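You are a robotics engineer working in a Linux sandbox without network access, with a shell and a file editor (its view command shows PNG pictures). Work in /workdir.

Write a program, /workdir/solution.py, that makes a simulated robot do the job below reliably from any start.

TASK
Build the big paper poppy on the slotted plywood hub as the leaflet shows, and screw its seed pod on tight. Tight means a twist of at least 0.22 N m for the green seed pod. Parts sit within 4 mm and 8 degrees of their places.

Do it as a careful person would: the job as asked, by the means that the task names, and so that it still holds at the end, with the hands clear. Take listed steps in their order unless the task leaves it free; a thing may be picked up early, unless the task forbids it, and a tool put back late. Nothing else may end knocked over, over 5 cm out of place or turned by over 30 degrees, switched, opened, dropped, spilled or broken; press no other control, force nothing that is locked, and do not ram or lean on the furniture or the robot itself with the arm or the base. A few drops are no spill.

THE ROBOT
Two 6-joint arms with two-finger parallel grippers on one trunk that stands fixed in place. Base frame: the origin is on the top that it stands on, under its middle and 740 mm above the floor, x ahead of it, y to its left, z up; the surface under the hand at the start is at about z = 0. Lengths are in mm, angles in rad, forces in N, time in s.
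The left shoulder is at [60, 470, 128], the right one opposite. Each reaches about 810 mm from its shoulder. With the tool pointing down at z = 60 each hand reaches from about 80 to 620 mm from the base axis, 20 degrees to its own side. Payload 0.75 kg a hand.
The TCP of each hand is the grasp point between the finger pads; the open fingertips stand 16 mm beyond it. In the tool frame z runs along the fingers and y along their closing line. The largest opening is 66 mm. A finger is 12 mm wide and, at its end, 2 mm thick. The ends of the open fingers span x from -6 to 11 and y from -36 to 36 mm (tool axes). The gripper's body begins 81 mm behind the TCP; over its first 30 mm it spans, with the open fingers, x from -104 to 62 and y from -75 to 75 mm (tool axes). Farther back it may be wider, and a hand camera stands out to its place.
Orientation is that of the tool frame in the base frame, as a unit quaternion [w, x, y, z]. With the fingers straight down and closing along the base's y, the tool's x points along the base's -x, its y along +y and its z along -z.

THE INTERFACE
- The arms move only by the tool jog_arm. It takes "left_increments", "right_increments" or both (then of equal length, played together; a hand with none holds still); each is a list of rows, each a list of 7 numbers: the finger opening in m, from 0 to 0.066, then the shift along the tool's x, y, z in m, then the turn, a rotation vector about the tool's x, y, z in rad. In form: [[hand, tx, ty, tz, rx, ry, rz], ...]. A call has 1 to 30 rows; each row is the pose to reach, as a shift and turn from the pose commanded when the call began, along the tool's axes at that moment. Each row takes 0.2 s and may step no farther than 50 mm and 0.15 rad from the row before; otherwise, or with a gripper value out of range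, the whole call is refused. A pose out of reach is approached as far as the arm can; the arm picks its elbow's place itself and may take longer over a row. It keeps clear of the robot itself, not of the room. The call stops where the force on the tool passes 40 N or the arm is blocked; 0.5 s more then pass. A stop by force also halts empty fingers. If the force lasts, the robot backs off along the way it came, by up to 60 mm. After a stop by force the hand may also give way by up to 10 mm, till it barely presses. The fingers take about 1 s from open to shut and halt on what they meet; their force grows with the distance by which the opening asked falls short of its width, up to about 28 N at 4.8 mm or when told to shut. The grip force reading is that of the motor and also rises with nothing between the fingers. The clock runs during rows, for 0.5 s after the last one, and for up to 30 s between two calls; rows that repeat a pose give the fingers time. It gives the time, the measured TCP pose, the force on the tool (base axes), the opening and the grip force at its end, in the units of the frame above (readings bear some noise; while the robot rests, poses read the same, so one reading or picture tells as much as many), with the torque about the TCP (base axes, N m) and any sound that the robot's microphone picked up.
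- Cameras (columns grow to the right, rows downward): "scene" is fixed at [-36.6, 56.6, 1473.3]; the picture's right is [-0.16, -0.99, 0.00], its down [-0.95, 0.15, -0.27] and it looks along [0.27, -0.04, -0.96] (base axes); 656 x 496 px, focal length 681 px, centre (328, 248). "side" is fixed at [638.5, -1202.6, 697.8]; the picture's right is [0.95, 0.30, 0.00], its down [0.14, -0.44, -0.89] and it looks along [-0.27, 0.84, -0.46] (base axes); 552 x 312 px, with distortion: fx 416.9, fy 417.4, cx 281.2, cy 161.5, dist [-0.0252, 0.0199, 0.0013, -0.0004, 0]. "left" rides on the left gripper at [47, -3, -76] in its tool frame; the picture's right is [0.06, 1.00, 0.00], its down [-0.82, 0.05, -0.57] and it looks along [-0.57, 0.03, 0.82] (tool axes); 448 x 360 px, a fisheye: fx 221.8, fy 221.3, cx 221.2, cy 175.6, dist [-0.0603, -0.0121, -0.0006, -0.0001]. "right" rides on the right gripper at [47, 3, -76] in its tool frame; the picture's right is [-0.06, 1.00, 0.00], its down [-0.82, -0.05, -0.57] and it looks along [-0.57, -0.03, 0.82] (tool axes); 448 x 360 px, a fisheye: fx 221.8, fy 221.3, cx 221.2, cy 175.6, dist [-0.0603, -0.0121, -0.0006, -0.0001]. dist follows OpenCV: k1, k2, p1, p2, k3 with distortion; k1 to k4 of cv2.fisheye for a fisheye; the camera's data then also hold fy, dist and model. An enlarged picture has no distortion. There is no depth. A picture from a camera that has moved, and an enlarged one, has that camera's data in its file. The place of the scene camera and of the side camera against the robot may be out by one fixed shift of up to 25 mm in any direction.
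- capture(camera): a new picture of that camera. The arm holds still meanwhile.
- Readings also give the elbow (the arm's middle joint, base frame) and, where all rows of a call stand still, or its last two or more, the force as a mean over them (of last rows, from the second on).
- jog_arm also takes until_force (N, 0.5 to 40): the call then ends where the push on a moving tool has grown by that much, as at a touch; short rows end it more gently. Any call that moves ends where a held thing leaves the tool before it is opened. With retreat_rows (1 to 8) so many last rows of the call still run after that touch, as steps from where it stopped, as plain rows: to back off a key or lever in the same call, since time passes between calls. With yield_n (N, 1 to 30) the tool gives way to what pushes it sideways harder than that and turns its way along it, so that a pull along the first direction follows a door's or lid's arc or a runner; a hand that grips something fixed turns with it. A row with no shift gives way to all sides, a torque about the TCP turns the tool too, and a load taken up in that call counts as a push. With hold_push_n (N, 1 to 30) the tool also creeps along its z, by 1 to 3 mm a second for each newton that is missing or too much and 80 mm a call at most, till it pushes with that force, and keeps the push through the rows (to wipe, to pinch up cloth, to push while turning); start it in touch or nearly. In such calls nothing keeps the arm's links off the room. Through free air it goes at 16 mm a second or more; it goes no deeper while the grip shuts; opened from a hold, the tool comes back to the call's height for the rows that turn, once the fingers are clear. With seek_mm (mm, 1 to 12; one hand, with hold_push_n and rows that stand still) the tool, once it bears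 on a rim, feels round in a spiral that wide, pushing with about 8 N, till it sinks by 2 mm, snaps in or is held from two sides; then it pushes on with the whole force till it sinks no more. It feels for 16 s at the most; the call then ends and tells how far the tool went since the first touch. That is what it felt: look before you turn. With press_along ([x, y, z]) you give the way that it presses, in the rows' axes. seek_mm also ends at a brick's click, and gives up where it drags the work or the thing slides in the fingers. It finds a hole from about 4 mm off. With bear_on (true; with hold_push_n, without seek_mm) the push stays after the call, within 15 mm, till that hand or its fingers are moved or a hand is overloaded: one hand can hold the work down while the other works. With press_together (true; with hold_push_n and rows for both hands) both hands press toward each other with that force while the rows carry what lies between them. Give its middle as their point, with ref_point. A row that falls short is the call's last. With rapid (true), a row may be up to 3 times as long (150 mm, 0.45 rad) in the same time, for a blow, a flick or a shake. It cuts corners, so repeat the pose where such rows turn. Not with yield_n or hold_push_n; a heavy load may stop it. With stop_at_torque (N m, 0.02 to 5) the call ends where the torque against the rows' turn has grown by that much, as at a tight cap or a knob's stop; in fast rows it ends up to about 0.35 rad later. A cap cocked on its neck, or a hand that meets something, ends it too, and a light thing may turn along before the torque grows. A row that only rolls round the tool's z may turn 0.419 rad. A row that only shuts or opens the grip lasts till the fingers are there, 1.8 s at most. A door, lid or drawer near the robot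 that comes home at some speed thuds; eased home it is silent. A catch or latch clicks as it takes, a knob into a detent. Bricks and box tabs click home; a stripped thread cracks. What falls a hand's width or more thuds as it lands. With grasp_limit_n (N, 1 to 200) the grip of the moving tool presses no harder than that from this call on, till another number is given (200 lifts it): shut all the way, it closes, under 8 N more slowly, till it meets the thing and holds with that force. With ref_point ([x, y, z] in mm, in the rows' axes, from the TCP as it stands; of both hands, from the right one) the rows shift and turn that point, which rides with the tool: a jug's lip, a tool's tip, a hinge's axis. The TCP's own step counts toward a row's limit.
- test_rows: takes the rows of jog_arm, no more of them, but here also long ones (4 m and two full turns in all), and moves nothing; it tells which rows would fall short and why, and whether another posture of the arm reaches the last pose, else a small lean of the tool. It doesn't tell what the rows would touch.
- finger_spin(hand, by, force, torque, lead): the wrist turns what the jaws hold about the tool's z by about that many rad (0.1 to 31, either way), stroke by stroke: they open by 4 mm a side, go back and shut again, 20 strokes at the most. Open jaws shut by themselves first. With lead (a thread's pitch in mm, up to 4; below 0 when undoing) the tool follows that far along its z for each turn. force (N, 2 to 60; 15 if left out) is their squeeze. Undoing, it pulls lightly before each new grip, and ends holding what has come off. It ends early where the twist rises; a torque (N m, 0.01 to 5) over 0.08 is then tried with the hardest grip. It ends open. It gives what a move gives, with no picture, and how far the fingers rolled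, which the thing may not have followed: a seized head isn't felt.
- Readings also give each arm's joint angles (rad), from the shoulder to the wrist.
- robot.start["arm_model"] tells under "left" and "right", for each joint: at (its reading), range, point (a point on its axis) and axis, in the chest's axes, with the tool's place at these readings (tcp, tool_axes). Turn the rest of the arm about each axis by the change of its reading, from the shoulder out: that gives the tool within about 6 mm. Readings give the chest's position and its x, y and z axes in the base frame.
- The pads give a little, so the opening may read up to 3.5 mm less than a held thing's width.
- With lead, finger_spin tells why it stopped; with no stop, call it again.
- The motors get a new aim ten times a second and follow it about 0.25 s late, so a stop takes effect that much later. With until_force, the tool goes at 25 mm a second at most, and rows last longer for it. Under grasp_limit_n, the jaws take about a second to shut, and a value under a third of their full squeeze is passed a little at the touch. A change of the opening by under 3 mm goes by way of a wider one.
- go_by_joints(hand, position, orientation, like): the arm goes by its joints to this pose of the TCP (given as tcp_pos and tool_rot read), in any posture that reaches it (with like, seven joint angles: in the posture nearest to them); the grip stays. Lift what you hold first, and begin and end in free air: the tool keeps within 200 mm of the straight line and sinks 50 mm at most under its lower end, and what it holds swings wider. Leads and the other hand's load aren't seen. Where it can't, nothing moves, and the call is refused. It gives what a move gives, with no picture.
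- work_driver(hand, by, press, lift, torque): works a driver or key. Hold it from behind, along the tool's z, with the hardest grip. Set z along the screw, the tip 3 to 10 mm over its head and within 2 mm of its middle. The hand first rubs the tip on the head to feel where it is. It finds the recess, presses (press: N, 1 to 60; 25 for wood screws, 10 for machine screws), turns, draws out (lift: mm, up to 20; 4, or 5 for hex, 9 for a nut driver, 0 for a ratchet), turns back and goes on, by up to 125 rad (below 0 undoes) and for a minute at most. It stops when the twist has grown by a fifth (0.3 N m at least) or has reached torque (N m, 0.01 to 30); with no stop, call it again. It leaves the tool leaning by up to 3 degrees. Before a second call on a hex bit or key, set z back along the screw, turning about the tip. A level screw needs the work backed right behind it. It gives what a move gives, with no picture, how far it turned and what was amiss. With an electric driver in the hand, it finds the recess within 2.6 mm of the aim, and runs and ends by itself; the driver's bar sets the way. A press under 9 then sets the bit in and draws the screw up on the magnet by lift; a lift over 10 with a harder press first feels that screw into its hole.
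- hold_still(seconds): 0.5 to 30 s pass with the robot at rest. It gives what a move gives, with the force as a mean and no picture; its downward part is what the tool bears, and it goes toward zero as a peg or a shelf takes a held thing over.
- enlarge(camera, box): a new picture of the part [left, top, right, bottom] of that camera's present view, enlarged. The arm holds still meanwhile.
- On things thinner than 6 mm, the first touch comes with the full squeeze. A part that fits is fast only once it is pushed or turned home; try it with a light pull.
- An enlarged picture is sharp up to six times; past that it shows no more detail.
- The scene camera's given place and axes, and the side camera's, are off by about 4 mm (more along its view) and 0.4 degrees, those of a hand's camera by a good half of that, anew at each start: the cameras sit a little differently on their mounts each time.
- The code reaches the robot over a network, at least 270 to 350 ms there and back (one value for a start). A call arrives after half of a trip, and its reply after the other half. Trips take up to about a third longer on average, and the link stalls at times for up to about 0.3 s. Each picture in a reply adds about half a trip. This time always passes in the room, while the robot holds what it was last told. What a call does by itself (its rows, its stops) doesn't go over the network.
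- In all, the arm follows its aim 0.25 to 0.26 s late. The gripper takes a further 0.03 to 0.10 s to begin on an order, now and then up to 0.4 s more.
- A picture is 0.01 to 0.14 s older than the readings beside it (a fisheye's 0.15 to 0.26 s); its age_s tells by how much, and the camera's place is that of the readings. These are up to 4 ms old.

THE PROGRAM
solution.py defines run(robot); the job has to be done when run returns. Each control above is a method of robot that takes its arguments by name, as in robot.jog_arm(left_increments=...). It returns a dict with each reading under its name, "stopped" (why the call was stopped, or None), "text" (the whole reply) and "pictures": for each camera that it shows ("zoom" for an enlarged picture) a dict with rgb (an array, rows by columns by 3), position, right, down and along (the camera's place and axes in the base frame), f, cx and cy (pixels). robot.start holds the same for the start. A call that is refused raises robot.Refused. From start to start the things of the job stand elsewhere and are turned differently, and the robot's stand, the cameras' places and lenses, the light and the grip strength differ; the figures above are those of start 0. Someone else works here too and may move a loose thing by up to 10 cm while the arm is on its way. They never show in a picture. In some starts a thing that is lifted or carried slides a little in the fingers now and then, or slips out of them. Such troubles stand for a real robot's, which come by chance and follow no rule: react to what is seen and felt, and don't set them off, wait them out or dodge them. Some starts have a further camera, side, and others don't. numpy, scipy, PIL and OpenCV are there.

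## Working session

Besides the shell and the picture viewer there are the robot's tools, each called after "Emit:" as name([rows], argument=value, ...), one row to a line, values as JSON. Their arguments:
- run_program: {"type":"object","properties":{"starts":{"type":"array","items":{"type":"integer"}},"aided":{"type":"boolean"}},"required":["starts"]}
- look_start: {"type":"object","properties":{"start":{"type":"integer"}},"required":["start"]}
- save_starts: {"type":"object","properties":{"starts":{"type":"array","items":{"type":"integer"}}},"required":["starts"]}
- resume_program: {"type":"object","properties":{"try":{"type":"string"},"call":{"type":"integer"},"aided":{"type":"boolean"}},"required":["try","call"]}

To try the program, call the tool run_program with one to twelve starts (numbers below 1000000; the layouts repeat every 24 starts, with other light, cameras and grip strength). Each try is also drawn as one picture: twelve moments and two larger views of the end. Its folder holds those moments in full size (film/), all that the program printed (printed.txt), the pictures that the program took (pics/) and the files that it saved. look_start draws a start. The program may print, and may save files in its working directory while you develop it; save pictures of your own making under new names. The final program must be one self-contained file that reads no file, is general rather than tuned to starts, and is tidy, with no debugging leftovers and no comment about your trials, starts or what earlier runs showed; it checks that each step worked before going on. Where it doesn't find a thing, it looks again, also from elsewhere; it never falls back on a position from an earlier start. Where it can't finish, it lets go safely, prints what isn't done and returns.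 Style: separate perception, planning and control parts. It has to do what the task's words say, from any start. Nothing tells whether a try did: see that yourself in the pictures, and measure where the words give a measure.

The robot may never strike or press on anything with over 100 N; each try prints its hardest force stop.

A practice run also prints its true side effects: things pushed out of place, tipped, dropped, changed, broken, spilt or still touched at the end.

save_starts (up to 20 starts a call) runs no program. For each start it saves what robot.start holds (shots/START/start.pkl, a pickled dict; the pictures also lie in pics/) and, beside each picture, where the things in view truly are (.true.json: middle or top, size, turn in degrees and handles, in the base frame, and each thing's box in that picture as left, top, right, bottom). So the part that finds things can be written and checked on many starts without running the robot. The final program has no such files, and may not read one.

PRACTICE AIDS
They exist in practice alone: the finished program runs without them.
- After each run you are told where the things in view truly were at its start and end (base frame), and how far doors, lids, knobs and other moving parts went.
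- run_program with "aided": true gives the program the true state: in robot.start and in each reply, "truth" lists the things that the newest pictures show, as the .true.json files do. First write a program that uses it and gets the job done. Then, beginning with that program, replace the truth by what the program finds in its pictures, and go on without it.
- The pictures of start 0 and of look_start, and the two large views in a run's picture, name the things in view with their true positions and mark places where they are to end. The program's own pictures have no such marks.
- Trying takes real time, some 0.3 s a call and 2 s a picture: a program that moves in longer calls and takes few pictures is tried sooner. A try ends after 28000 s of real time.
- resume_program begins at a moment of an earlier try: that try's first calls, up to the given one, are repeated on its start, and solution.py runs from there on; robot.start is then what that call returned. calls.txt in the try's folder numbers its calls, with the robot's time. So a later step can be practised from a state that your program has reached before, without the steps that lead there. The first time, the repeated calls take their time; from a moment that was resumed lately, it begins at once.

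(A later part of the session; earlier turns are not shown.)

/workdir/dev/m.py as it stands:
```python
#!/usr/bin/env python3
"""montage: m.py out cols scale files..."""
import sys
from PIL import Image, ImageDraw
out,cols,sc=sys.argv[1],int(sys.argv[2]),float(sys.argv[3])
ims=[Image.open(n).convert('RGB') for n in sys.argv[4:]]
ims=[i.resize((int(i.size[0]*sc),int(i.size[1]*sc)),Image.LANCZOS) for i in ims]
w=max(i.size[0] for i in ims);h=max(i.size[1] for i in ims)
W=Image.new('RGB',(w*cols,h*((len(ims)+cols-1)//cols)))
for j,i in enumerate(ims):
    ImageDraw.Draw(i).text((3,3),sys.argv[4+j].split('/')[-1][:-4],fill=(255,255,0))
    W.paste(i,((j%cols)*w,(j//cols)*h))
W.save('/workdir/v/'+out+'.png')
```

```bash
cd /workdir/dev; cat src/20_vision.py | sed -n 1,330p
```

```text
# ======================================================================================
# Perception: pictures, outlines of the parts, finding them, and the rig's calibration
# ======================================================================================

def camera_pose(picture):
    left, _, right = np.linalg.svd(np.c_[picture["right"], picture["down"], picture["along"]])
    return frame(left @ right, picture["position"])


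class View:
    """A picture with the best estimate of its camera's pose; a hand's also has the arm's angles and tool."""

    def __init__(self, picture, pose, gains, angles=None, tool=None):
        self.rgb = cv2.GaussianBlur(np.asarray(picture["rgb"], np.float32), (0, 0), 0.6) * gains
        self.size = np.array(self.rgb.shape[1::-1])
        self.focal = np.array([picture["f"], picture.get("fy", picture["f"])], float)
        self.centre = np.array([picture["cx"], picture["cy"]], float) - 0.5
        self.fisheye = np.array(picture["dist"], float) if picture.get("model") == "fisheye" else None
        self.pose, self.angles, self.tool, self.glare = pose, angles, tool, 248 * gains[0]
        self.covered = np.full(self.rgb.shape[:2], self.fisheye is not None, np.uint8)
        cv2.circle(self.covered, tuple(map(int, self.centre)), int(0.98 * self.focal[0]), 0, -1)

    def project(self, points):
        local = (np.asarray(points, float) - self.pose[:3, 3]) @ self.pose[:3, :3]
        if self.fisheye is None:
            return self.centre + self.focal * local[..., :2] / np.maximum(local[..., 2:], 1.0)
        radius = np.maximum(np.linalg.norm(local[..., :2], axis=-1, keepdims=True), 1e-9)
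        angle = np.minimum(np.arctan2(radius, local[..., 2:]), 1.6)
        bent = angle * (1 + sum(k * angle ** (2 * n + 2) for n, k in enumerate(self.fisheye)))
        return self.centre + self.focal * local[..., :2] * bent / radius

    def scale(self, point):
        """Pixels per mm at a point."""
        return self.focal[0] / np.linalg.norm(point - self.pose[:3, 3])

    def colours(self, pixels, image=None):
        pixels = np.asarray(pixels, np.float32)
        return cv2.remap(self.rgb if image is None else image, pixels[..., 0], pixels[..., 1],
                         cv2.INTER_LINEAR, borderMode=cv2.BORDER_REPLICATE)

    def shows(self, pixels, covered=None):
        inside = ((pixels >= 2) & (pixels <= self.size - 3)).all(-1)
        at = np.clip(np.rint(pixels), 0, self.size - 1).astype(int)
        return inside & ((self.covered if covered is None else covered)[at[..., 1], at[..., 0]] == 0)

    def paint(self, mask, points, convex=True, grow=0):
        """Fill the projected outline of some points into a mask."""
        pixels = np.clip(np.rint(self.project(points)), -8000, 8000).astype(np.int32)
        polygon = cv2.convexHull(pixels) if convex else pixels
        cv2.fillPoly(mask, [polygon], 1)
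        if grow >= 1:
            cv2.polylines(mask, [polygon], True, 1, int(2 * grow) + 1)
        return mask

    def cover(self, points, convex=True, margin=1.0):
        """Note that something stands in the way here."""
        self.paint(self.covered, points, convex, margin * self.scale(np.mean(points, 0)))


# An outline is a set of marks on a part's edges. Each has a place, the edge's direction, a direction
# into the part, the feature that is higher inside than outside, and how exactly the shape is known.
Marks = namedtuple("Marks", "points along inward feature spread")
Fit = namedtuple("Fit", "pose share count firmness")
DARK, RED, WOOD, LIGHT, GREEN = range(5)


def features(rgb):
    red, green, blue = rgb[..., 0], rgb[..., 1], rgb[..., 2]
    return np.stack([-np.maximum(red, green), red - green, red - blue, (red + green + blue) / 3,
                     np.clip(np.minimum(green - blue, 1.5 * green - 1.25 * red), 0, None)], -1)


def marks(points, along, inward, feature, spread, keep=slice(None)):
    count = len(points)
    whole = (points, np.broadcast_to(along, (count, 3)), np.broadcast_to(inward, (count, 3)),
             np.broadcast_to(feature, count), np.broadcast_to(spread, count))
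    return Marks(*(column[keep] for column in whole))


def joined(parts):
    return Marks(*(np.concatenate(column) for column in zip(*parts)))


def placed(pose, mark):
    return mark._replace(points=carry(pose, mark.points), along=mark.along @ pose[:3, :3].T,
                         inward=mark.inward @ pose[:3, :3].T)


def circle_marks(radius, height, feature, spread, count=48, hole=False, keep=None):
    points = circle(radius, height, count)
    outward = circle(1.0, 0.0, count)
    return marks(points, np.cross(UP, outward), outward if hole else -outward, feature, spread,
                 slice(None) if keep is None else keep(points, outward))


def inside_polygon(points, polygon):
    a, b = polygon[:, None], np.roll(polygon, 1, 0)[:, None]
    spans = (a[..., 1] > points[:, 1]) != (b[..., 1] > points[:, 1])
    crossing = a[..., 0] + (points[:, 1] - a[..., 1]) * (b[..., 0] - a[..., 0]) / (b[..., 1] - a[..., 1] + 1e-12)
    return (spans & (points[:, 0] < crossing)).sum(0) % 2 == 1


def seen_from(eye, points):
    """Points as an eye sees them that looks at the frame's origin."""
    ahead = unit(-eye)
    right = unit(np.cross(ahead, (0.13, 0.99, 0.05) if abs(ahead[1]) < 0.8 else (0.99, 0.13, 0.05)))
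    rays = points - eye
    return np.c_[rays @ right, rays @ np.cross(ahead, right)] / np.maximum(rays @ ahead, 1.0)[:, None]


def peg_marks(eye):
    """The silhouette of the peg, a box with rounded edges."""
    middle, half = np.array([0, 0, PEG_HEIGHT / 2]), np.r_[PEG_HALF, PEG_HEIGHT / 2] - PEG_BEVEL
    axes, parts = np.eye(3), []
    for run, one, two in ((0, 1, 2), (1, 0, 2), (2, 0, 1)):
        for first, second in ((1, 1), (1, -1), (-1, 1), (-1, -1)):
            foot = middle + first * half[one] * axes[one] + second * half[two] * axes[two]
            if (first * (eye - foot)[one] > 0) != (second * (eye - foot)[two] > 0):
                outward = unit(np.cross(axes[run], eye - foot))
                outward *= np.sign(outward @ (first * axes[one] + second * axes[two]))
                steps = np.linspace(-0.88, 0.88, int(half[run] * 1.2)) * half[run]
                parts.append(marks(foot + PEG_BEVEL * outward + np.outer(steps, axes[run]),
                                   axes[run], -outward, DARK, 0.08))
    return joined(parts)


def petal_outline(kind):
    blade = BLADES[kind]
    along = np.r_[np.linspace(0.05, 0.19, 6), np.linspace(0.32, 0.97, 18)]
    edge, run = blade.side(along), unit(blade.side(along, 1))
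    inward = unit((blade.spine(along) - edge) * (1.6, 1, 1.6))
    sides = [marks(edge * flip, run * flip, inward * flip, np.where(along < 0.25, DARK, RED), 0.45)
             for flip in ((1, 1, 1), (1, -1, 1))]
    across = np.linspace(0.03, 0.97, 24)
    rim = marks(blade.rim(across), unit(blade.rim(across, 1)), unit(blade.root - blade.rim(across)), RED, 2.0)
    paper = joined(sides + [rim])

    def outline(eye):
        peg = peg_marks(eye)
        corners = cv2.convexHull(seen_from(eye, PEG_CORNERS * (1.2, 1.15, 1)).astype(np.float32))[:, 0]
        clear_peg = ~inside_polygon(seen_from(eye, peg.points - peg.inward), seen_from(eye, blade.border))
        clear_paper = ~inside_polygon(seen_from(eye, paper.points), corners)
        return joined([marks(*peg, clear_peg), marks(*paper, clear_paper)])
    return outline


def slot_marks(slot):
    steps, parts = np.linspace(-0.8, 0.8, 7), []
    for run, across in ((0, 1), (1, 0)):
        for sign in (1, -1):
            points = np.full((len(steps), 3), HUB_TOP - SLOT_FLOOR)
            points[:, run], points[:, across] = steps * SLOT_HALF[run], sign * SLOT_HALF[across]
            parts.append(marks(carry(slot, points), slot[:3, run], -sign * slot[:3, across], DARK, 0.06))
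    return joined(parts)


def silhouette(eye, profile, count=72):
    """Evenly spaced points on the outer edge of a convex round body, given by its radii at some heights."""
    points = np.concatenate([circle(radius, height, count) for radius, height in profile])
    flat = seen_from(eye, points)
    hull = cv2.convexHull(flat.astype(np.float32) * 1000, returnPoints=False)[:, 0]
    loop = np.r_[hull, hull[0]]
    way = np.r_[0, np.linalg.norm(np.diff(flat[loop], axis=0), axis=1).cumsum()]
    return np.transpose([np.interp(np.arange(count) / count * way[-1], way, column) for column in points[loop].T])


def unhidden(eye, mark, fitted, own=None):
    """The marks, in the hub's frame, that neither the hub's post nor what is fitted to it stands in front of."""
    central = own in ("ring", "pod", "post")
    post = [(drum(BOSS_RADIUS, HUB_TOP, BOSS_TOP), True), (drum(STUD_RADIUS, BOSS_TOP, STUD_TOP, 12), True)]
    bodies = [] if central else post
    for place in set(fitted) - {own}:
        kind, pose = RESTING[place]
        if kind in BLADES and not central:
            bodies.append((carry(pose, PEG_CORNERS.clip((-9, -9, HUB_TOP - SLOT_FLOOR), 99)), True))
            if kind == "small" or own not in SLOTS_FOR["small"]:
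                bodies.append((carry(pose, BLADES[kind].border * (1, 1.08, 1)), False))
        elif kind not in BLADES and own != "pod" and (kind, own) != ("ring", "post"):
            radius, top = (RING_RADIUS + 2, RING_TOP) if kind == "ring" else (POD_RADIUS, POD_TOP)
            bodies.append((carry(pose, drum(radius, 0, top)), True))
    beside, hidden = seen_from(eye, mark.points - 0.7 * mark.inward), np.zeros(len(mark.points), bool)
    for points, convex in bodies:
        polygon = seen_from(eye, points)
        hidden |= inside_polygon(beside, cv2.convexHull(polygon.astype(np.float32))[:, 0] if convex else polygon)
    return marks(*mark, ~hidden)


def flower_outline(fitted):
    """The hub's slots and rim, and the pegs that stand in it."""
    slots = joined([slot_marks(slot) for slot in SLOTS])

    def outline(eye):
        def faces_eye(points, outward):
            return ((eye - points) * outward).sum(1) > 0
        rim = [circle_marks(HUB_RADIUS, HUB_TOP, WOOD, 0.25, 90, keep=lambda *ring: ~faces_eye(*ring)),
               circle_marks(HUB_RADIUS, 0.2, WOOD, 0.4, 90, keep=faces_eye)]
        parts = [unhidden(eye, joined([slots] + rim), fitted)]
        for slot in set(fitted) & set(range(8)):
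            petal = fitted_outline(slot, fitted)(carry(inverse(RESTING[slot][1]), eye))
            peg = marks(*petal._replace(spread=petal.spread + 0.35),
                        np.abs(petal.points[:, :2]).max(1) < PEG_HALF[1] + 0.1)
            parts.append(placed(RESTING[slot][1], peg))
        return joined(parts)
    return outline


def resting_outline(kind, pose):
    """What shows of a part at rest in some pose: an upright petal has its foot in a socket or a slot."""
    def outline(eye):
        mark = OUTLINES[kind](eye)
        return marks(*mark, mark.points[:, 2] > HUB_TOP - SLOT_FLOOR + 1) if stands(kind, pose) else mark
    return outline


def fitted_outline(place, fitted):
    """What shows of a part in its place on the flower, in the part's own frame."""
    kind, pose = RESTING[place]

    def outline(eye):
        mark = placed(pose, resting_outline(kind, pose)(eye))
        return placed(inverse(pose), unhidden(carry(pose, eye), mark, fitted, place))
    return outline


def ring_outline(eye):
    if eye[2] < 0:
        return joined([circle_marks(RING_HOLE, 0.0, LIGHT, 0.1, 32, hole=True),
                       circle_marks(RING_RADIUS, 0.0, DARK, 0.4, 120)])

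    def near_side(points, outward):
        return (unit((eye - points) * (1, 1, 0)) * outward).sum(1) * np.linalg.norm(eye[:2]) > 0.2 * eye[2]
    return joined([circle_marks(RING_HOLE, RING_TOP, LIGHT, 0.1, 32, hole=True),
                   circle_marks(RING_CORE, RING_TOP, LIGHT, 0.15, 64),
                   circle_marks(RING_RADIUS, 0.0, DARK, 0.2, 90, keep=near_side)])


def pod_outline(eye):
    collar, body = silhouette(eye, POD_PROFILE[:2]), silhouette(eye, POD_PROFILE[2:])
    return joined([marks(edge, unit(np.roll(edge, -1, 0) - np.roll(edge, 1, 0)), unit(edge.mean(0) - edge), GREEN, 0.25,
                         ~inside_polygon(seen_from(eye, edge), seen_from(eye, other)))
                   for edge, other in ((collar, body), (body, collar))])


def fingertip_outline(opening):
    corners = np.array([(8.4, 0, 16), (-1.9, 0, 16), (12.0, 10, -4), (-8.7, 1.8, -4)])
    front, back, outer, inner = corners + (0, opening / 2, 0)
    parts = [marks((first + np.outer(np.linspace(0.12, 0.9, count), last - first)) * flip,
                   unit(last - first) * flip, np.multiply(inward, flip), DARK, 0.15)
             for first, last, count, inward in ((front, outer, 12, (-1, 0, -0.3)), (front, back, 4, (0, 1, -0.3)),
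                                                (back, inner, 12, (0, 1, 0)))
             for flip in ((1, 1, 1), (1, -1, 1))]
    return lambda eye: joined(parts)


OUTLINES = {"large": petal_outline("large"), "small": petal_outline("small"), "ring": ring_outline, "pod": pod_outline}


def edges_near(view, pose, outline, reach):
    """Look along each mark's normal, up to reach mm either way, for the edge that belongs to it.

    Gives, for the marks in view, the edge's offset and the mark's spread in pixels, whether an edge
    was found at all, and how the offset changes with a nudge of the pose.
    """
    every = outline(carry(inverse(pose), view.pose[:3, 3]))
    mark = marks(*every, view.shows(view.project(carry(pose, every.points))))
    if len(mark.points) < 8:
        return None
    places = carry(pose, mark.points)
    pixels = view.project(places)
    slopes = np.stack([view.project(places + 0.1 * pose[:3, axis]) - pixels for axis in range(3)], -1) * 10
    along = unit(np.einsum("nij,nj->ni", slopes, mark.along))
    normal = along[:, ::-1] * (1, -1)
    normal *= np.where(np.einsum("ni,nij,nj->n", normal, slopes, mark.inward) > 0, -1, 1)[:, None]
    pull = np.einsum("ni,nij->nj", normal, slopes)
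    scale = np.linalg.norm(pull, axis=1)
    spread = np.hypot(0.3, mark.spread * scale)
    step = np.maximum(np.maximum(reach * scale, 2.2 * spread), 3.0) / 12
    width = np.maximum(step, 0.8)
    offsets = np.arange(-12, 13) * step[:, None]
    drop = 0
    for aside in (-1.0, 0.0, 1.0):
        line = (pixels + aside * width[:, None] * along)[:, None] + offsets[..., None] * normal[:, None]
        gap = (width[:, None] * normal)[:, None]
        change = features(view.colours(line - gap)) - features(view.colours(line + gap))
        drop = drop + np.take_along_axis(change, mark.feature[:, None, None], 2)[..., 0] / 3
    best = (drop * np.exp(-0.5 * (np.arange(-12, 13) / 11) ** 2))[:, 1:-1].argmax(1) + 1
    rows = np.arange(len(best))
    before, peak, after = drop[rows, best - 1], drop[rows, best], drop[rows, best + 1]
    fine = np.clip(0.5 * (after - before) / np.maximum(2 * peak - before - after, 1e-3), -1, 1)
    found = peak > np.where(mark.feature == LIGHT, 3.0, 7.0)
    return (best - 12 + fine) * step, spread, found, np.c_[np.cross(mark.points, pull), pull], scale


def align(view, outline, pose, doubt, reaches, anchor=None):
    """Pull an outline onto a picture's edges.

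    doubt gives how far the true pose may lie from anchor: three turns and three shifts in the part's
    own axes, or the matrix that weighs them.
    """
    anchor = pose if anchor is None else anchor
    prior = np.diag(1 / np.square(doubt)) if np.ndim(doubt) == 1 else doubt
    for reach in reaches:
        edges = edges_near(view, pose, outline, reach)
        if edges is None:
            return Fit(pose, 0.0, 0, prior)
        offset, spread, found, rates, scale = edges
        loose = np.hypot(spread, max(reach - reaches[-1], 0) * scale / 3)
        drift, step = difference(anchor, pose), np.zeros(6)
        for softness in (3.0, 2.0, 1.5, 1.5):
            weight = found / (1 + ((offset - rates @ step) / (softness * loose)) ** 2) ** 2 / loose ** 2
            firmness = rates.T @ (rates * weight[:, None]) + prior
            step = np.linalg.solve(firmness, rates.T @ (weight * offset) - prior @ drift)
        pose = pose @ nudge(step)
    agrees = found & (np.abs(offset - rates @ step) < 2.2 * spread)
    return Fit(pose, float(agrees.mean()), int(agrees.sum()), firmness)
```

```bash
cd /workdir/dev; python3 m.py a 2 1.0 ../runs/047_start151/f165_* ../runs/047_start151/f167_* ../runs/047_start154/$(ls ../runs/047_start154 | grep sight_fitted | tail -1) ../runs/047_start159/$(ls ../runs/047_start159 | grep sight_fitted | tail -1); sed -n 1,140p src/10_base.py | grep -n "RING\|POD\|BOSS\|STUD\|ANTH\|HUB_\|RESTING\|PLACES"; grep -n "ANTHERS" src/*.py
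```

```text
132:HUB_RADIUS, HUB_TOP, FLOWER_RADIUS = 68.0, 20.0, 166.0
133:BOSS_RADIUS, BOSS_TOP = 12.0, 38.0
134:STUD_RADIUS, STUD_TOP = 4.0, 60.0
src/10_base.py:145:ANTHERS = np.r_[circle(23.2, 12.8), circle(27.7, 9.3)]
src/24_search.py:220:        return np.linalg.norm(spread(chart.cells(carry(pose, ANTHERS))) - seen)
src/24_search.py:224:    seen, centred = spread(cells), shift(*-ANTHERS.mean(0))
```

View /workdir/v/a.png

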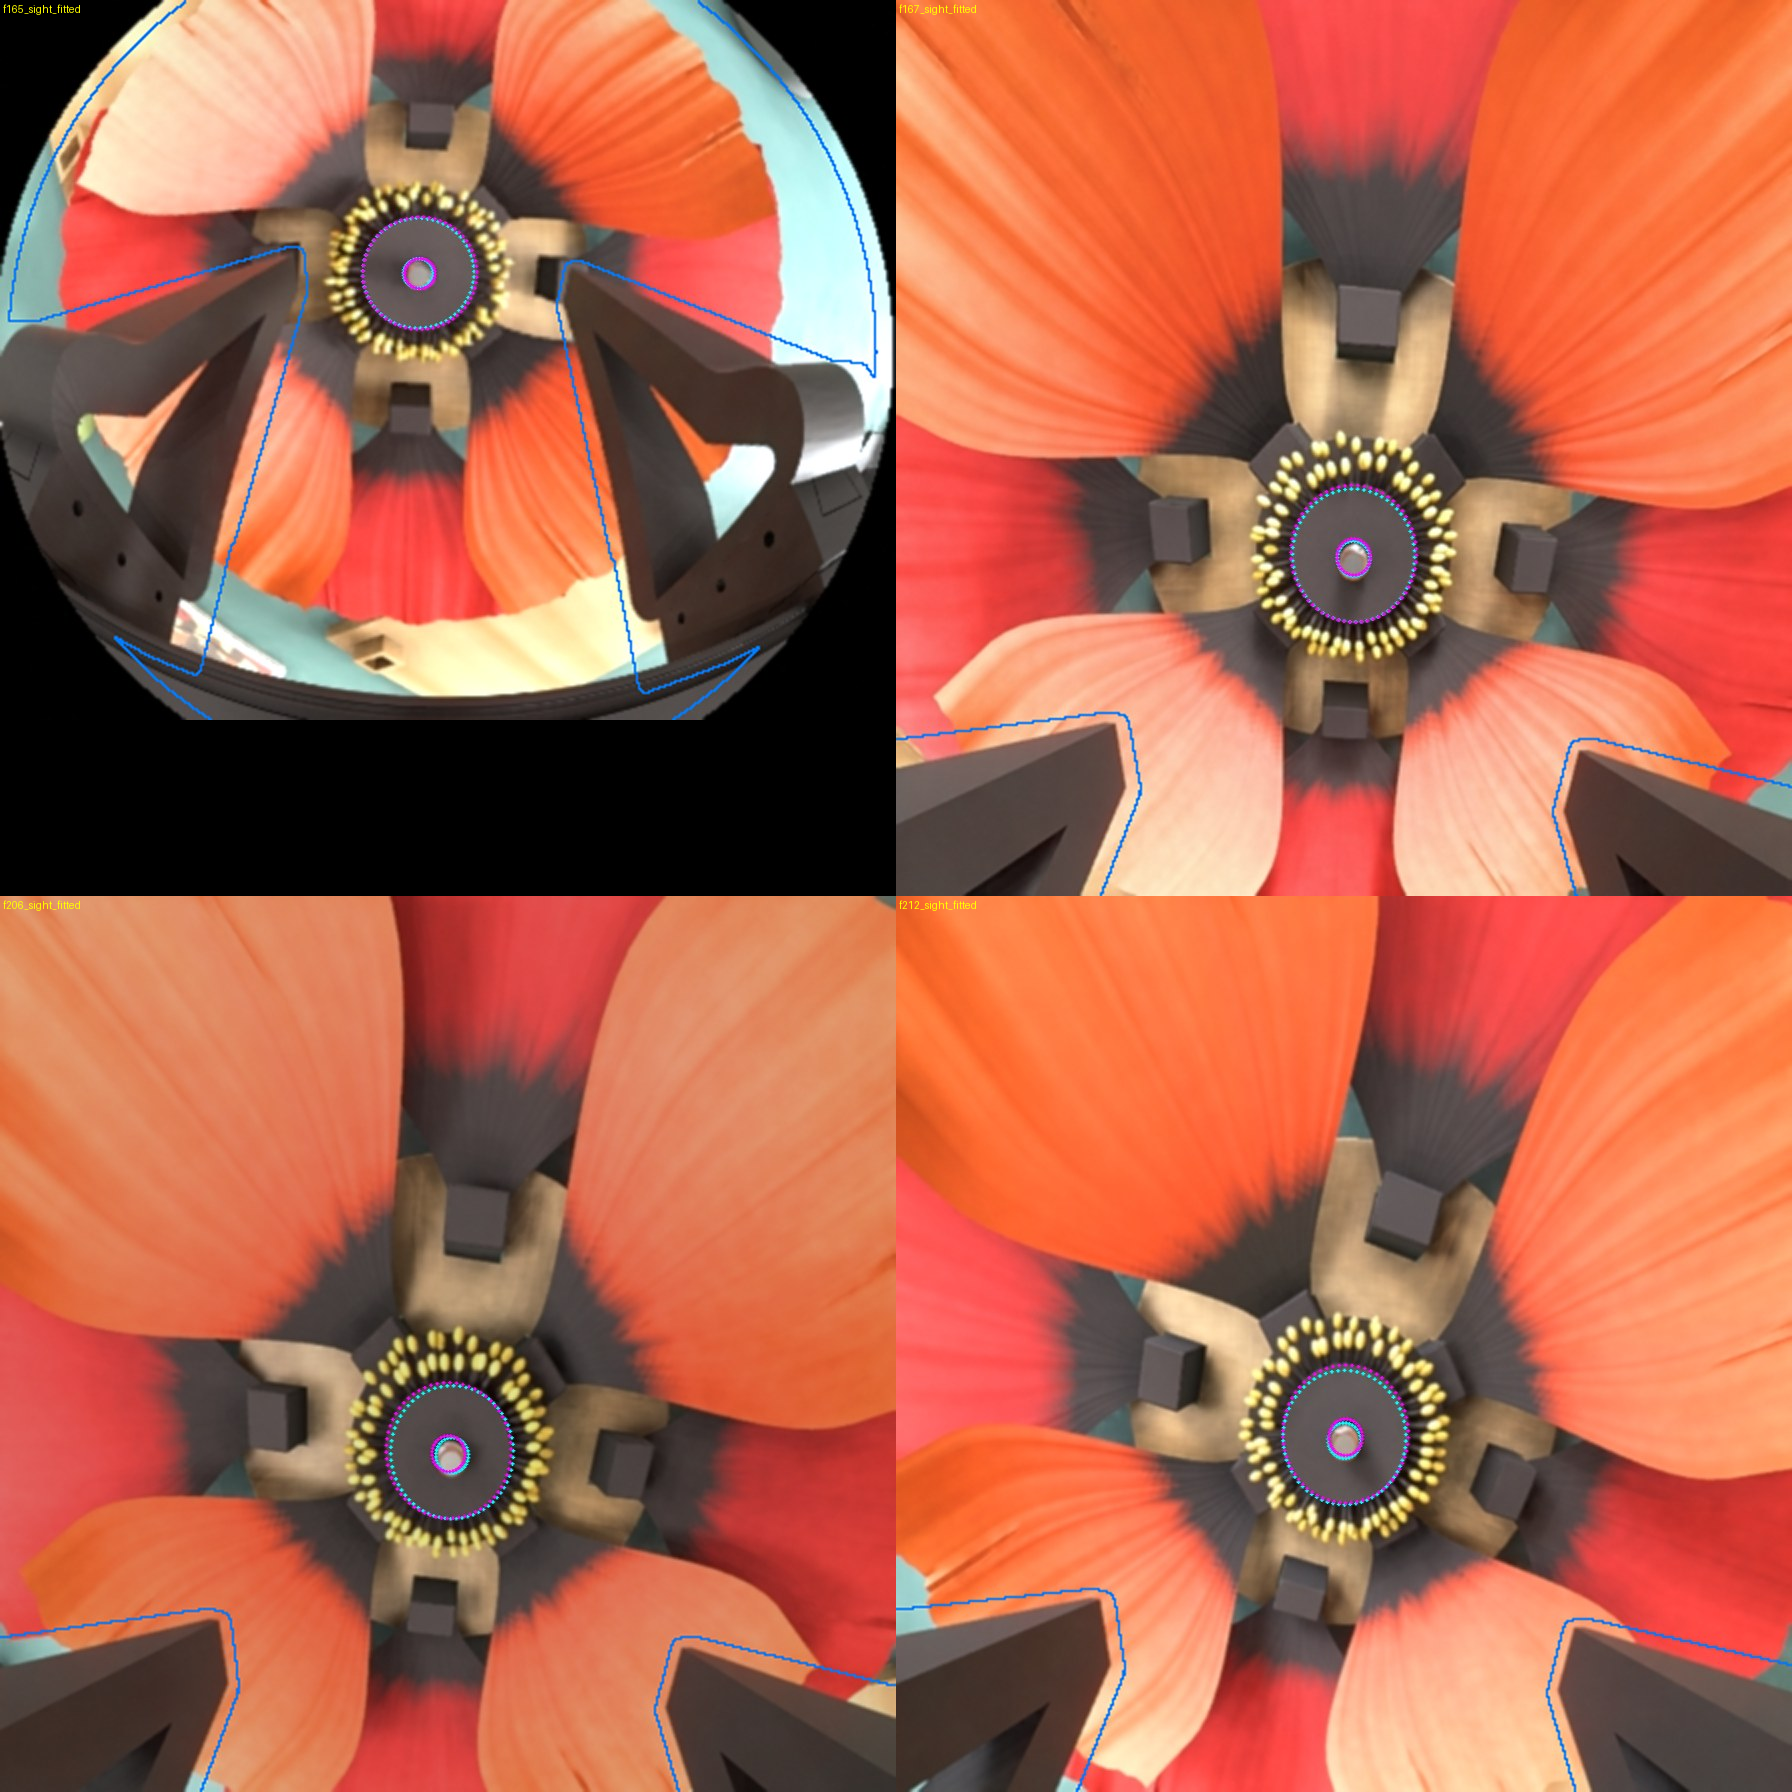

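```bash
cd /workdir/dev; for s in 146 147 149 144 165 167; do echo == $s; grep "DROPPED\|PRINT\|PLAN\|PROPPED" ../runs/047_start$s/log.txt | awk '/DROPPED/{f=1} f' | grep -v "dropped on purpose" | cut -c1-190 | tail -24; done
```

```text
== 146
 175 DROPPED hub at [438.5 533.2 83.8 | yaw -7.7 tilt 0.3] rel [ 16.7 462.8  83.5]
 330 PRINT Setback: the hub is nowhere to be seen.
 485 PRINT Setback: the hub is nowhere to be seen.
 642 PRINT Setback: the hub is nowhere to be seen.
 798 PRINT Setback: the hub is nowhere to be seen.
 956 PRINT Setback: the hub is nowhere to be seen.
1110 PRINT Setback: the hub is nowhere to be seen.
1110 PRINT dev limit
== 147
 205 DROPPED hub at [456.4 -502.9 57.5 | yaw 6.2 tilt 0.1] rel [ -59.3 -363.1   57.3]
 366 PRINT Setback: the hub is nowhere to be seen.
 528 PRINT Setback: the hub is nowhere to be seen.
 690 PRINT Setback: the hub is nowhere to be seen.
 853 PRINT Setback: the hub is nowhere to be seen.
1014 PRINT Setback: the hub is nowhere to be seen.
1175 PRINT Setback: the hub is nowhere to be seen.
1175 PRINT dev limit
== 149
 257 DROPPED hub at [410.0 -499.2 89.5 | yaw -11.0 tilt 0.7] rel [  35.6 -476.4   89.4]
 412 PRINT Setback: the hub is nowhere to be seen.
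 566 PRINT Setback: the hub is nowhere to be seen.
 722 PRINT Setback: the hub is nowhere to be seen.
 878 PRINT Setback: the hub is nowhere to be seen.
1033 PRINT Setback: the hub is nowhere to be seen.
1187 PRINT Setback: the hub is nowhere to be seen.
1187 PRINT dev limit
== 144
1029 PLAN shift left hub [274.0 172.0 0.0 | yaw -13.0 tilt 0.0]->None [279.2 -44.8 -0.2 | yaw -15.1 tilt 0.0] cost 1.0 lean 0
1037   PROPPED [271.6 154.3 24.7 | yaw -14.7 tilt 11.7] [([274.0, 159.0, 53.0], 10)]
1037 PLAN shift left hub [271.6 154.3 24.7 | yaw -14.7 tilt 11.7]->None [279.2 -44.8 -0.2 | yaw -15.1 tilt 0.0] cost 1.0 lean 0
1044   PROPPED [272.4 154.8 24.9 | yaw -15.0 tilt 11.7] [([274.0, 159.0, 53.0], 10)]
1081 PLAN fit left ring [456.2 72.1 0.0 | yaw 0.0 tilt 0.0]->ring [279.2 -44.8 37.8 | yaw 164.9 tilt 0.0] cost 0.0 lean 0
1089 PLAN fit left ring [452.3 68.2 1.1 | yaw -0.0 tilt 0.0]->ring [279.2 -44.8 37.8 | yaw 164.9 tilt 0.0] cost 0.0 lean 0
1118 DROPPED ring at [283.0 -36.6 86.3 | yaw 165.2 tilt 0.3] rel [ 1.6  8.9 86.5]
1142 PLAN fit left ring [286.8 -25.1 44.3 | yaw 2.8 tilt 36.0]->ring [279.2 -44.8 37.8 | yaw -75.1 tilt 0.0] cost 1.1 lean 30
1181 DROPPED ring at [280.3 -30.1 80.8 | yaw -74.3 tilt 0.7] rel [-2.8 14.5 81.1]
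1205 PLAN fit left ring [279.7 -23.3 43.7 | yaw 91.2 tilt 35.8]->ring [279.2 -44.8 37.8 | yaw -105.1 tilt 0.0] cost 1.4 lean 30
1245 DROPPED ring at [292.6 -50.0 77.5 | yaw -105.6 tilt 0.3] rel [14.4 -1.5 77.7]
1270 PLAN fit right ring [296.8 -55.0 42.0 | yaw 1.0 tilt 36.6]->ring [279.2 -44.8 37.8 | yaw 164.9 tilt 0.0] cost 1.8 lean 30
1337 PLAN fit left pod [96.6 68.9 0.0 | yaw 0.0 tilt 0.0]->pod [278.4 -45.3 49.6 | yaw 167.3 tilt 0.0] cost 0.0 lean 0
1347 PLAN fit left pod [95.2 67.1 3.0 | yaw -0.0 tilt 0.0]->pod [278.4 -45.3 49.6 | yaw 167.3 tilt 0.0] cost 0.0 lean 0
1372 DROPPED pod at [307.5 -6.4 119.3 | yaw 167.6 tilt 0.6] rel [ 19.8  44.3 119.7]
1403 PRINT Setback: a seed pod isn't where it was.
1556 PLAN tip left hub [278.4 -45.3 -0.4 | yaw -12.7 tilt 0.0]->None [584.1 497.2 176.4 | yaw -11.0 tilt 80.0] cost 1.3 lean 0
1574 PLAN tip left hub [279.0 -45.2 -0.1 | yaw -12.8 tilt 0.0]->None [573.6 513.8 176.4 | yaw -15.3 tilt 80.0] cost 1.3 lean 0
1597 PRINT Setback: the left arm stopped: stopped in row 4 (left hand): the held thing left the tool; the commanded pose is now the measured one.
1758 PRINT Setback: the hub is nowhere to be seen.
1921 PRINT Setback: the hub is nowhere to be seen.
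2085 PRINT Setback: the hub is nowhere to be seen.
2249 PRINT Setback: the hub is nowhere to be seen.
2249 PRINT dev limit
== 165
1217 DROPPED ring at [254.4 8.2 69.9 | yaw 155.0 tilt 0.9] rel [-2.7  2.6 69.3]
1242 PLAN fit left ring [257.4 24.8 43.8 | yaw 32.8 tilt 35.7]->ring [255.7 4.8 38.6 | yaw -145.2 tilt 0.0] cost 0.9 lean 30
1269 DROPPED ring at [242.7 12.8 91.2 | yaw -145.6 tilt 0.5] rel [-15.2   1.8  90.6]
1290 PLAN fit right ring [241.2 16.9 45.8 | yaw -49.4 tilt 33.9]->ring [255.7 4.8 38.6 | yaw 124.8 tilt 0.0] cost 1.6 lean 30
1333 DROPPED ring at [244.4 5.2 84.6 | yaw 124.5 tilt 0.6] rel [-10.4  -4.4  84. ]
1358 PLAN fit right ring [238.5 9.7 48.1 | yaw -132.5 tilt 36.9]->ring [255.7 4.8 38.6 | yaw -145.2 tilt 0.0] cost 1.7 lean 30
1421 PLAN fit right pod [154.5 -206.8 0.0 | yaw 0.0 tilt 0.0]->pod [255.8 2.9 50.4 | yaw 155.6 tilt 0.0] cost 0.0 lean 0
1427 PLAN fit right pod [153.0 -205.9 1.7 | yaw -0.0 tilt 0.0]->pod [255.8 2.9 50.4 | yaw 155.6 tilt 0.0] cost 0.0 lean 0
1448 DROPPED pod at [263.6 6.9 99.3 | yaw 155.4 tilt 0.7] rel [ 5.4  6.8 98.9]
1474 PLAN turn left pod [288.7 20.4 72.3 | yaw -174.0 tilt 158.5]->None [451.6 81.9 16.9 | yaw -30.0 tilt 90.0] cost 5.4 lean 138
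1514 PLAN fit left pod [446.2 66.1 0.0 | yaw 0.0 tilt 0.0]->pod [255.8 2.9 50.4 | yaw 155.6 tilt 0.0] cost 0.3 lean 0
1522 PLAN turn left pod [452.4 76.0 14.1 | yaw -135.7 tilt 82.2]->None [446.7 73.4 5.8 | yaw -120.0 tilt 20.0] cost 0.7 lean 72
1557 PLAN fit left pod [448.2 76.1 0.0 | yaw 0.0 tilt 0.0]->pod [255.8 2.9 50.4 | yaw 155.6 tilt 0.0] cost 0.3 lean 0
1564 PLAN fit left pod [447.8 75.1 1.1 | yaw -0.0 tilt 0.0]->pod [255.8 2.9 50.4 | yaw 155.6 tilt 0.0] cost 0.3 lean 0
1590 DROPPED pod at [248.2 32.2 132.9 | yaw 155.5 tilt 0.6] rel [-19.   23.6 132.5]
1621 PRINT Setback: a seed pod isn't where it was.
1776 PLAN tip right hub [255.8 2.9 0.4 | yaw -24.4 tilt 0.0]->None [419.3 -521.0 176.4 | yaw -65.0 tilt 80.0] cost 1.2 lean 0
1781 PLAN tip right hub [256.6 3.2 0.3 | yaw -24.5 tilt 0.0]->None [402.2 -519.9 176.4 | yaw -64.0 tilt 80.0] cost 1.2 lean 0
1826 PRINT Setback: the right arm stopped: stopped in row 9 (right hand): the held thing left the tool; the commanded pose is now the measured one.
1989 PRINT Setback: the hub is nowhere to be seen.
2151 PRINT Setback: the hub is nowhere to be seen.
2315 PRINT Setback: the hub is nowhere to be seen.
2477 PRINT Setback: the hub is nowhere to be seen.
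2477 PRINT dev limit
== 167
 886 DROPPED ring at [227.1 62.4 82.1 | yaw 167.2 tilt 0.8] rel [-3.4 -6.9 82.4]
 911 PLAN fit left ring [218.4 55.8 45.4 | yaw -119.0 tilt 30.5]->ring [232.0 68.3 37.7 | yaw -163.3 tilt 0.0] cost 0.9 lean 30
 931 DROPPED ring at [234.8 75.0 72.7 | yaw -163.2 tilt 0.6] rel [ 1.3  7.2 73. ]
 950 PLAN fit left ring [237.4 86.2 44.8 | yaw 3.0 tilt 35.6]->ring [232.0 68.3 37.7 | yaw 106.7 tilt 0.0] cost 1.4 lean 30
 973 DROPPED ring at [239.6 66.6 83.3 | yaw 106.6 tilt 0.2] rel [ 7.8  0.1 83.6]
 992 PLAN fit left ring [254.3 65.4 43.9 | yaw -29.7 tilt 37.1]->ring [232.0 68.3 37.7 | yaw -13.3 tilt 0.0] cost 1.7 lean 30
1047 PLAN fit left pod [38.6 187.1 0.0 | yaw 0.0 tilt 0.0]->pod [234.9 63.2 49.1 | yaw 166.0 tilt 0.0] cost 0.0 lean 0
1054 PLAN fit left pod [38.3 186.3 -0.3 | yaw -0.0 tilt 0.0]->pod [234.9 63.2 49.1 | yaw 166.0 tilt 0.0] cost 0.0 lean 0
1077 DROPPED pod at [252.7 61.2 94.1 | yaw 166.0 tilt 0.5] rel [17.7  2.4 95. ]
1154 PLAN fit left pod [366.2 396.4 0.0 | yaw 0.0 tilt 0.0]->pod [234.9 63.2 49.1 | yaw 166.0 tilt 0.0] cost 1.0 lean 0
1166 PRINT Setback: a seed pod isn't where it was.
1234 PLAN fit left pod [360.2 362.2 0.0 | yaw 0.0 tilt 0.0]->pod [234.9 63.2 49.1 | yaw 166.0 tilt 0.0] cost 1.3 lean 0
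1247 PRINT Setback: a seed pod isn't where it was.
1315 PLAN fit left pod [271.6 446.7 0.0 | yaw 0.0 tilt 0.0]->pod [234.9 63.2 49.1 | yaw 166.0 tilt 0.0] cost 1.6 lean 0
1327 PLAN turn left pod [300.2 454.4 -31.5 | yaw -3.3 tilt 76.5]->None [405.5 167.4 0.0 | yaw -120.0 tilt 0.0] cost 1.2 lean 48
1332 PRINT Setback: the seed pod has moved.
1342 PLAN turn left pod [300.6 454.9 -31.4 | yaw -3.3 tilt 76.5]->None [407.8 168.7 3.0 | yaw -150.0 tilt 10.0] cost 1.2 lean 54
1357 PRINT Setback: a seed pod isn't where it was.
1426 PLAN fit left pod [289.8 346.1 0.0 | yaw 0.0 tilt 0.0]->pod [234.9 63.2 49.1 | yaw 166.0 tilt 0.0] cost 1.6 lean 0
1441 PLAN turn left pod [322.9 456.5 -11.0 | yaw -10.0 tilt 102.0]->None [413.0 180.4 17.0 | yaw -120.0 tilt 90.0] cost 6.2 lean 114
1447 PRINT Setback: the seed pod has moved.
1464 PLAN fit left pod [364.2 328.0 0.0 | yaw 0.0 tilt 0.0]->pod [234.9 63.2 49.1 | yaw 166.0 tilt 0.0] cost 1.6 lean 0
1479 PRINT Setback: a seed pod isn't where it was.
1479 PRINT dev limit
```

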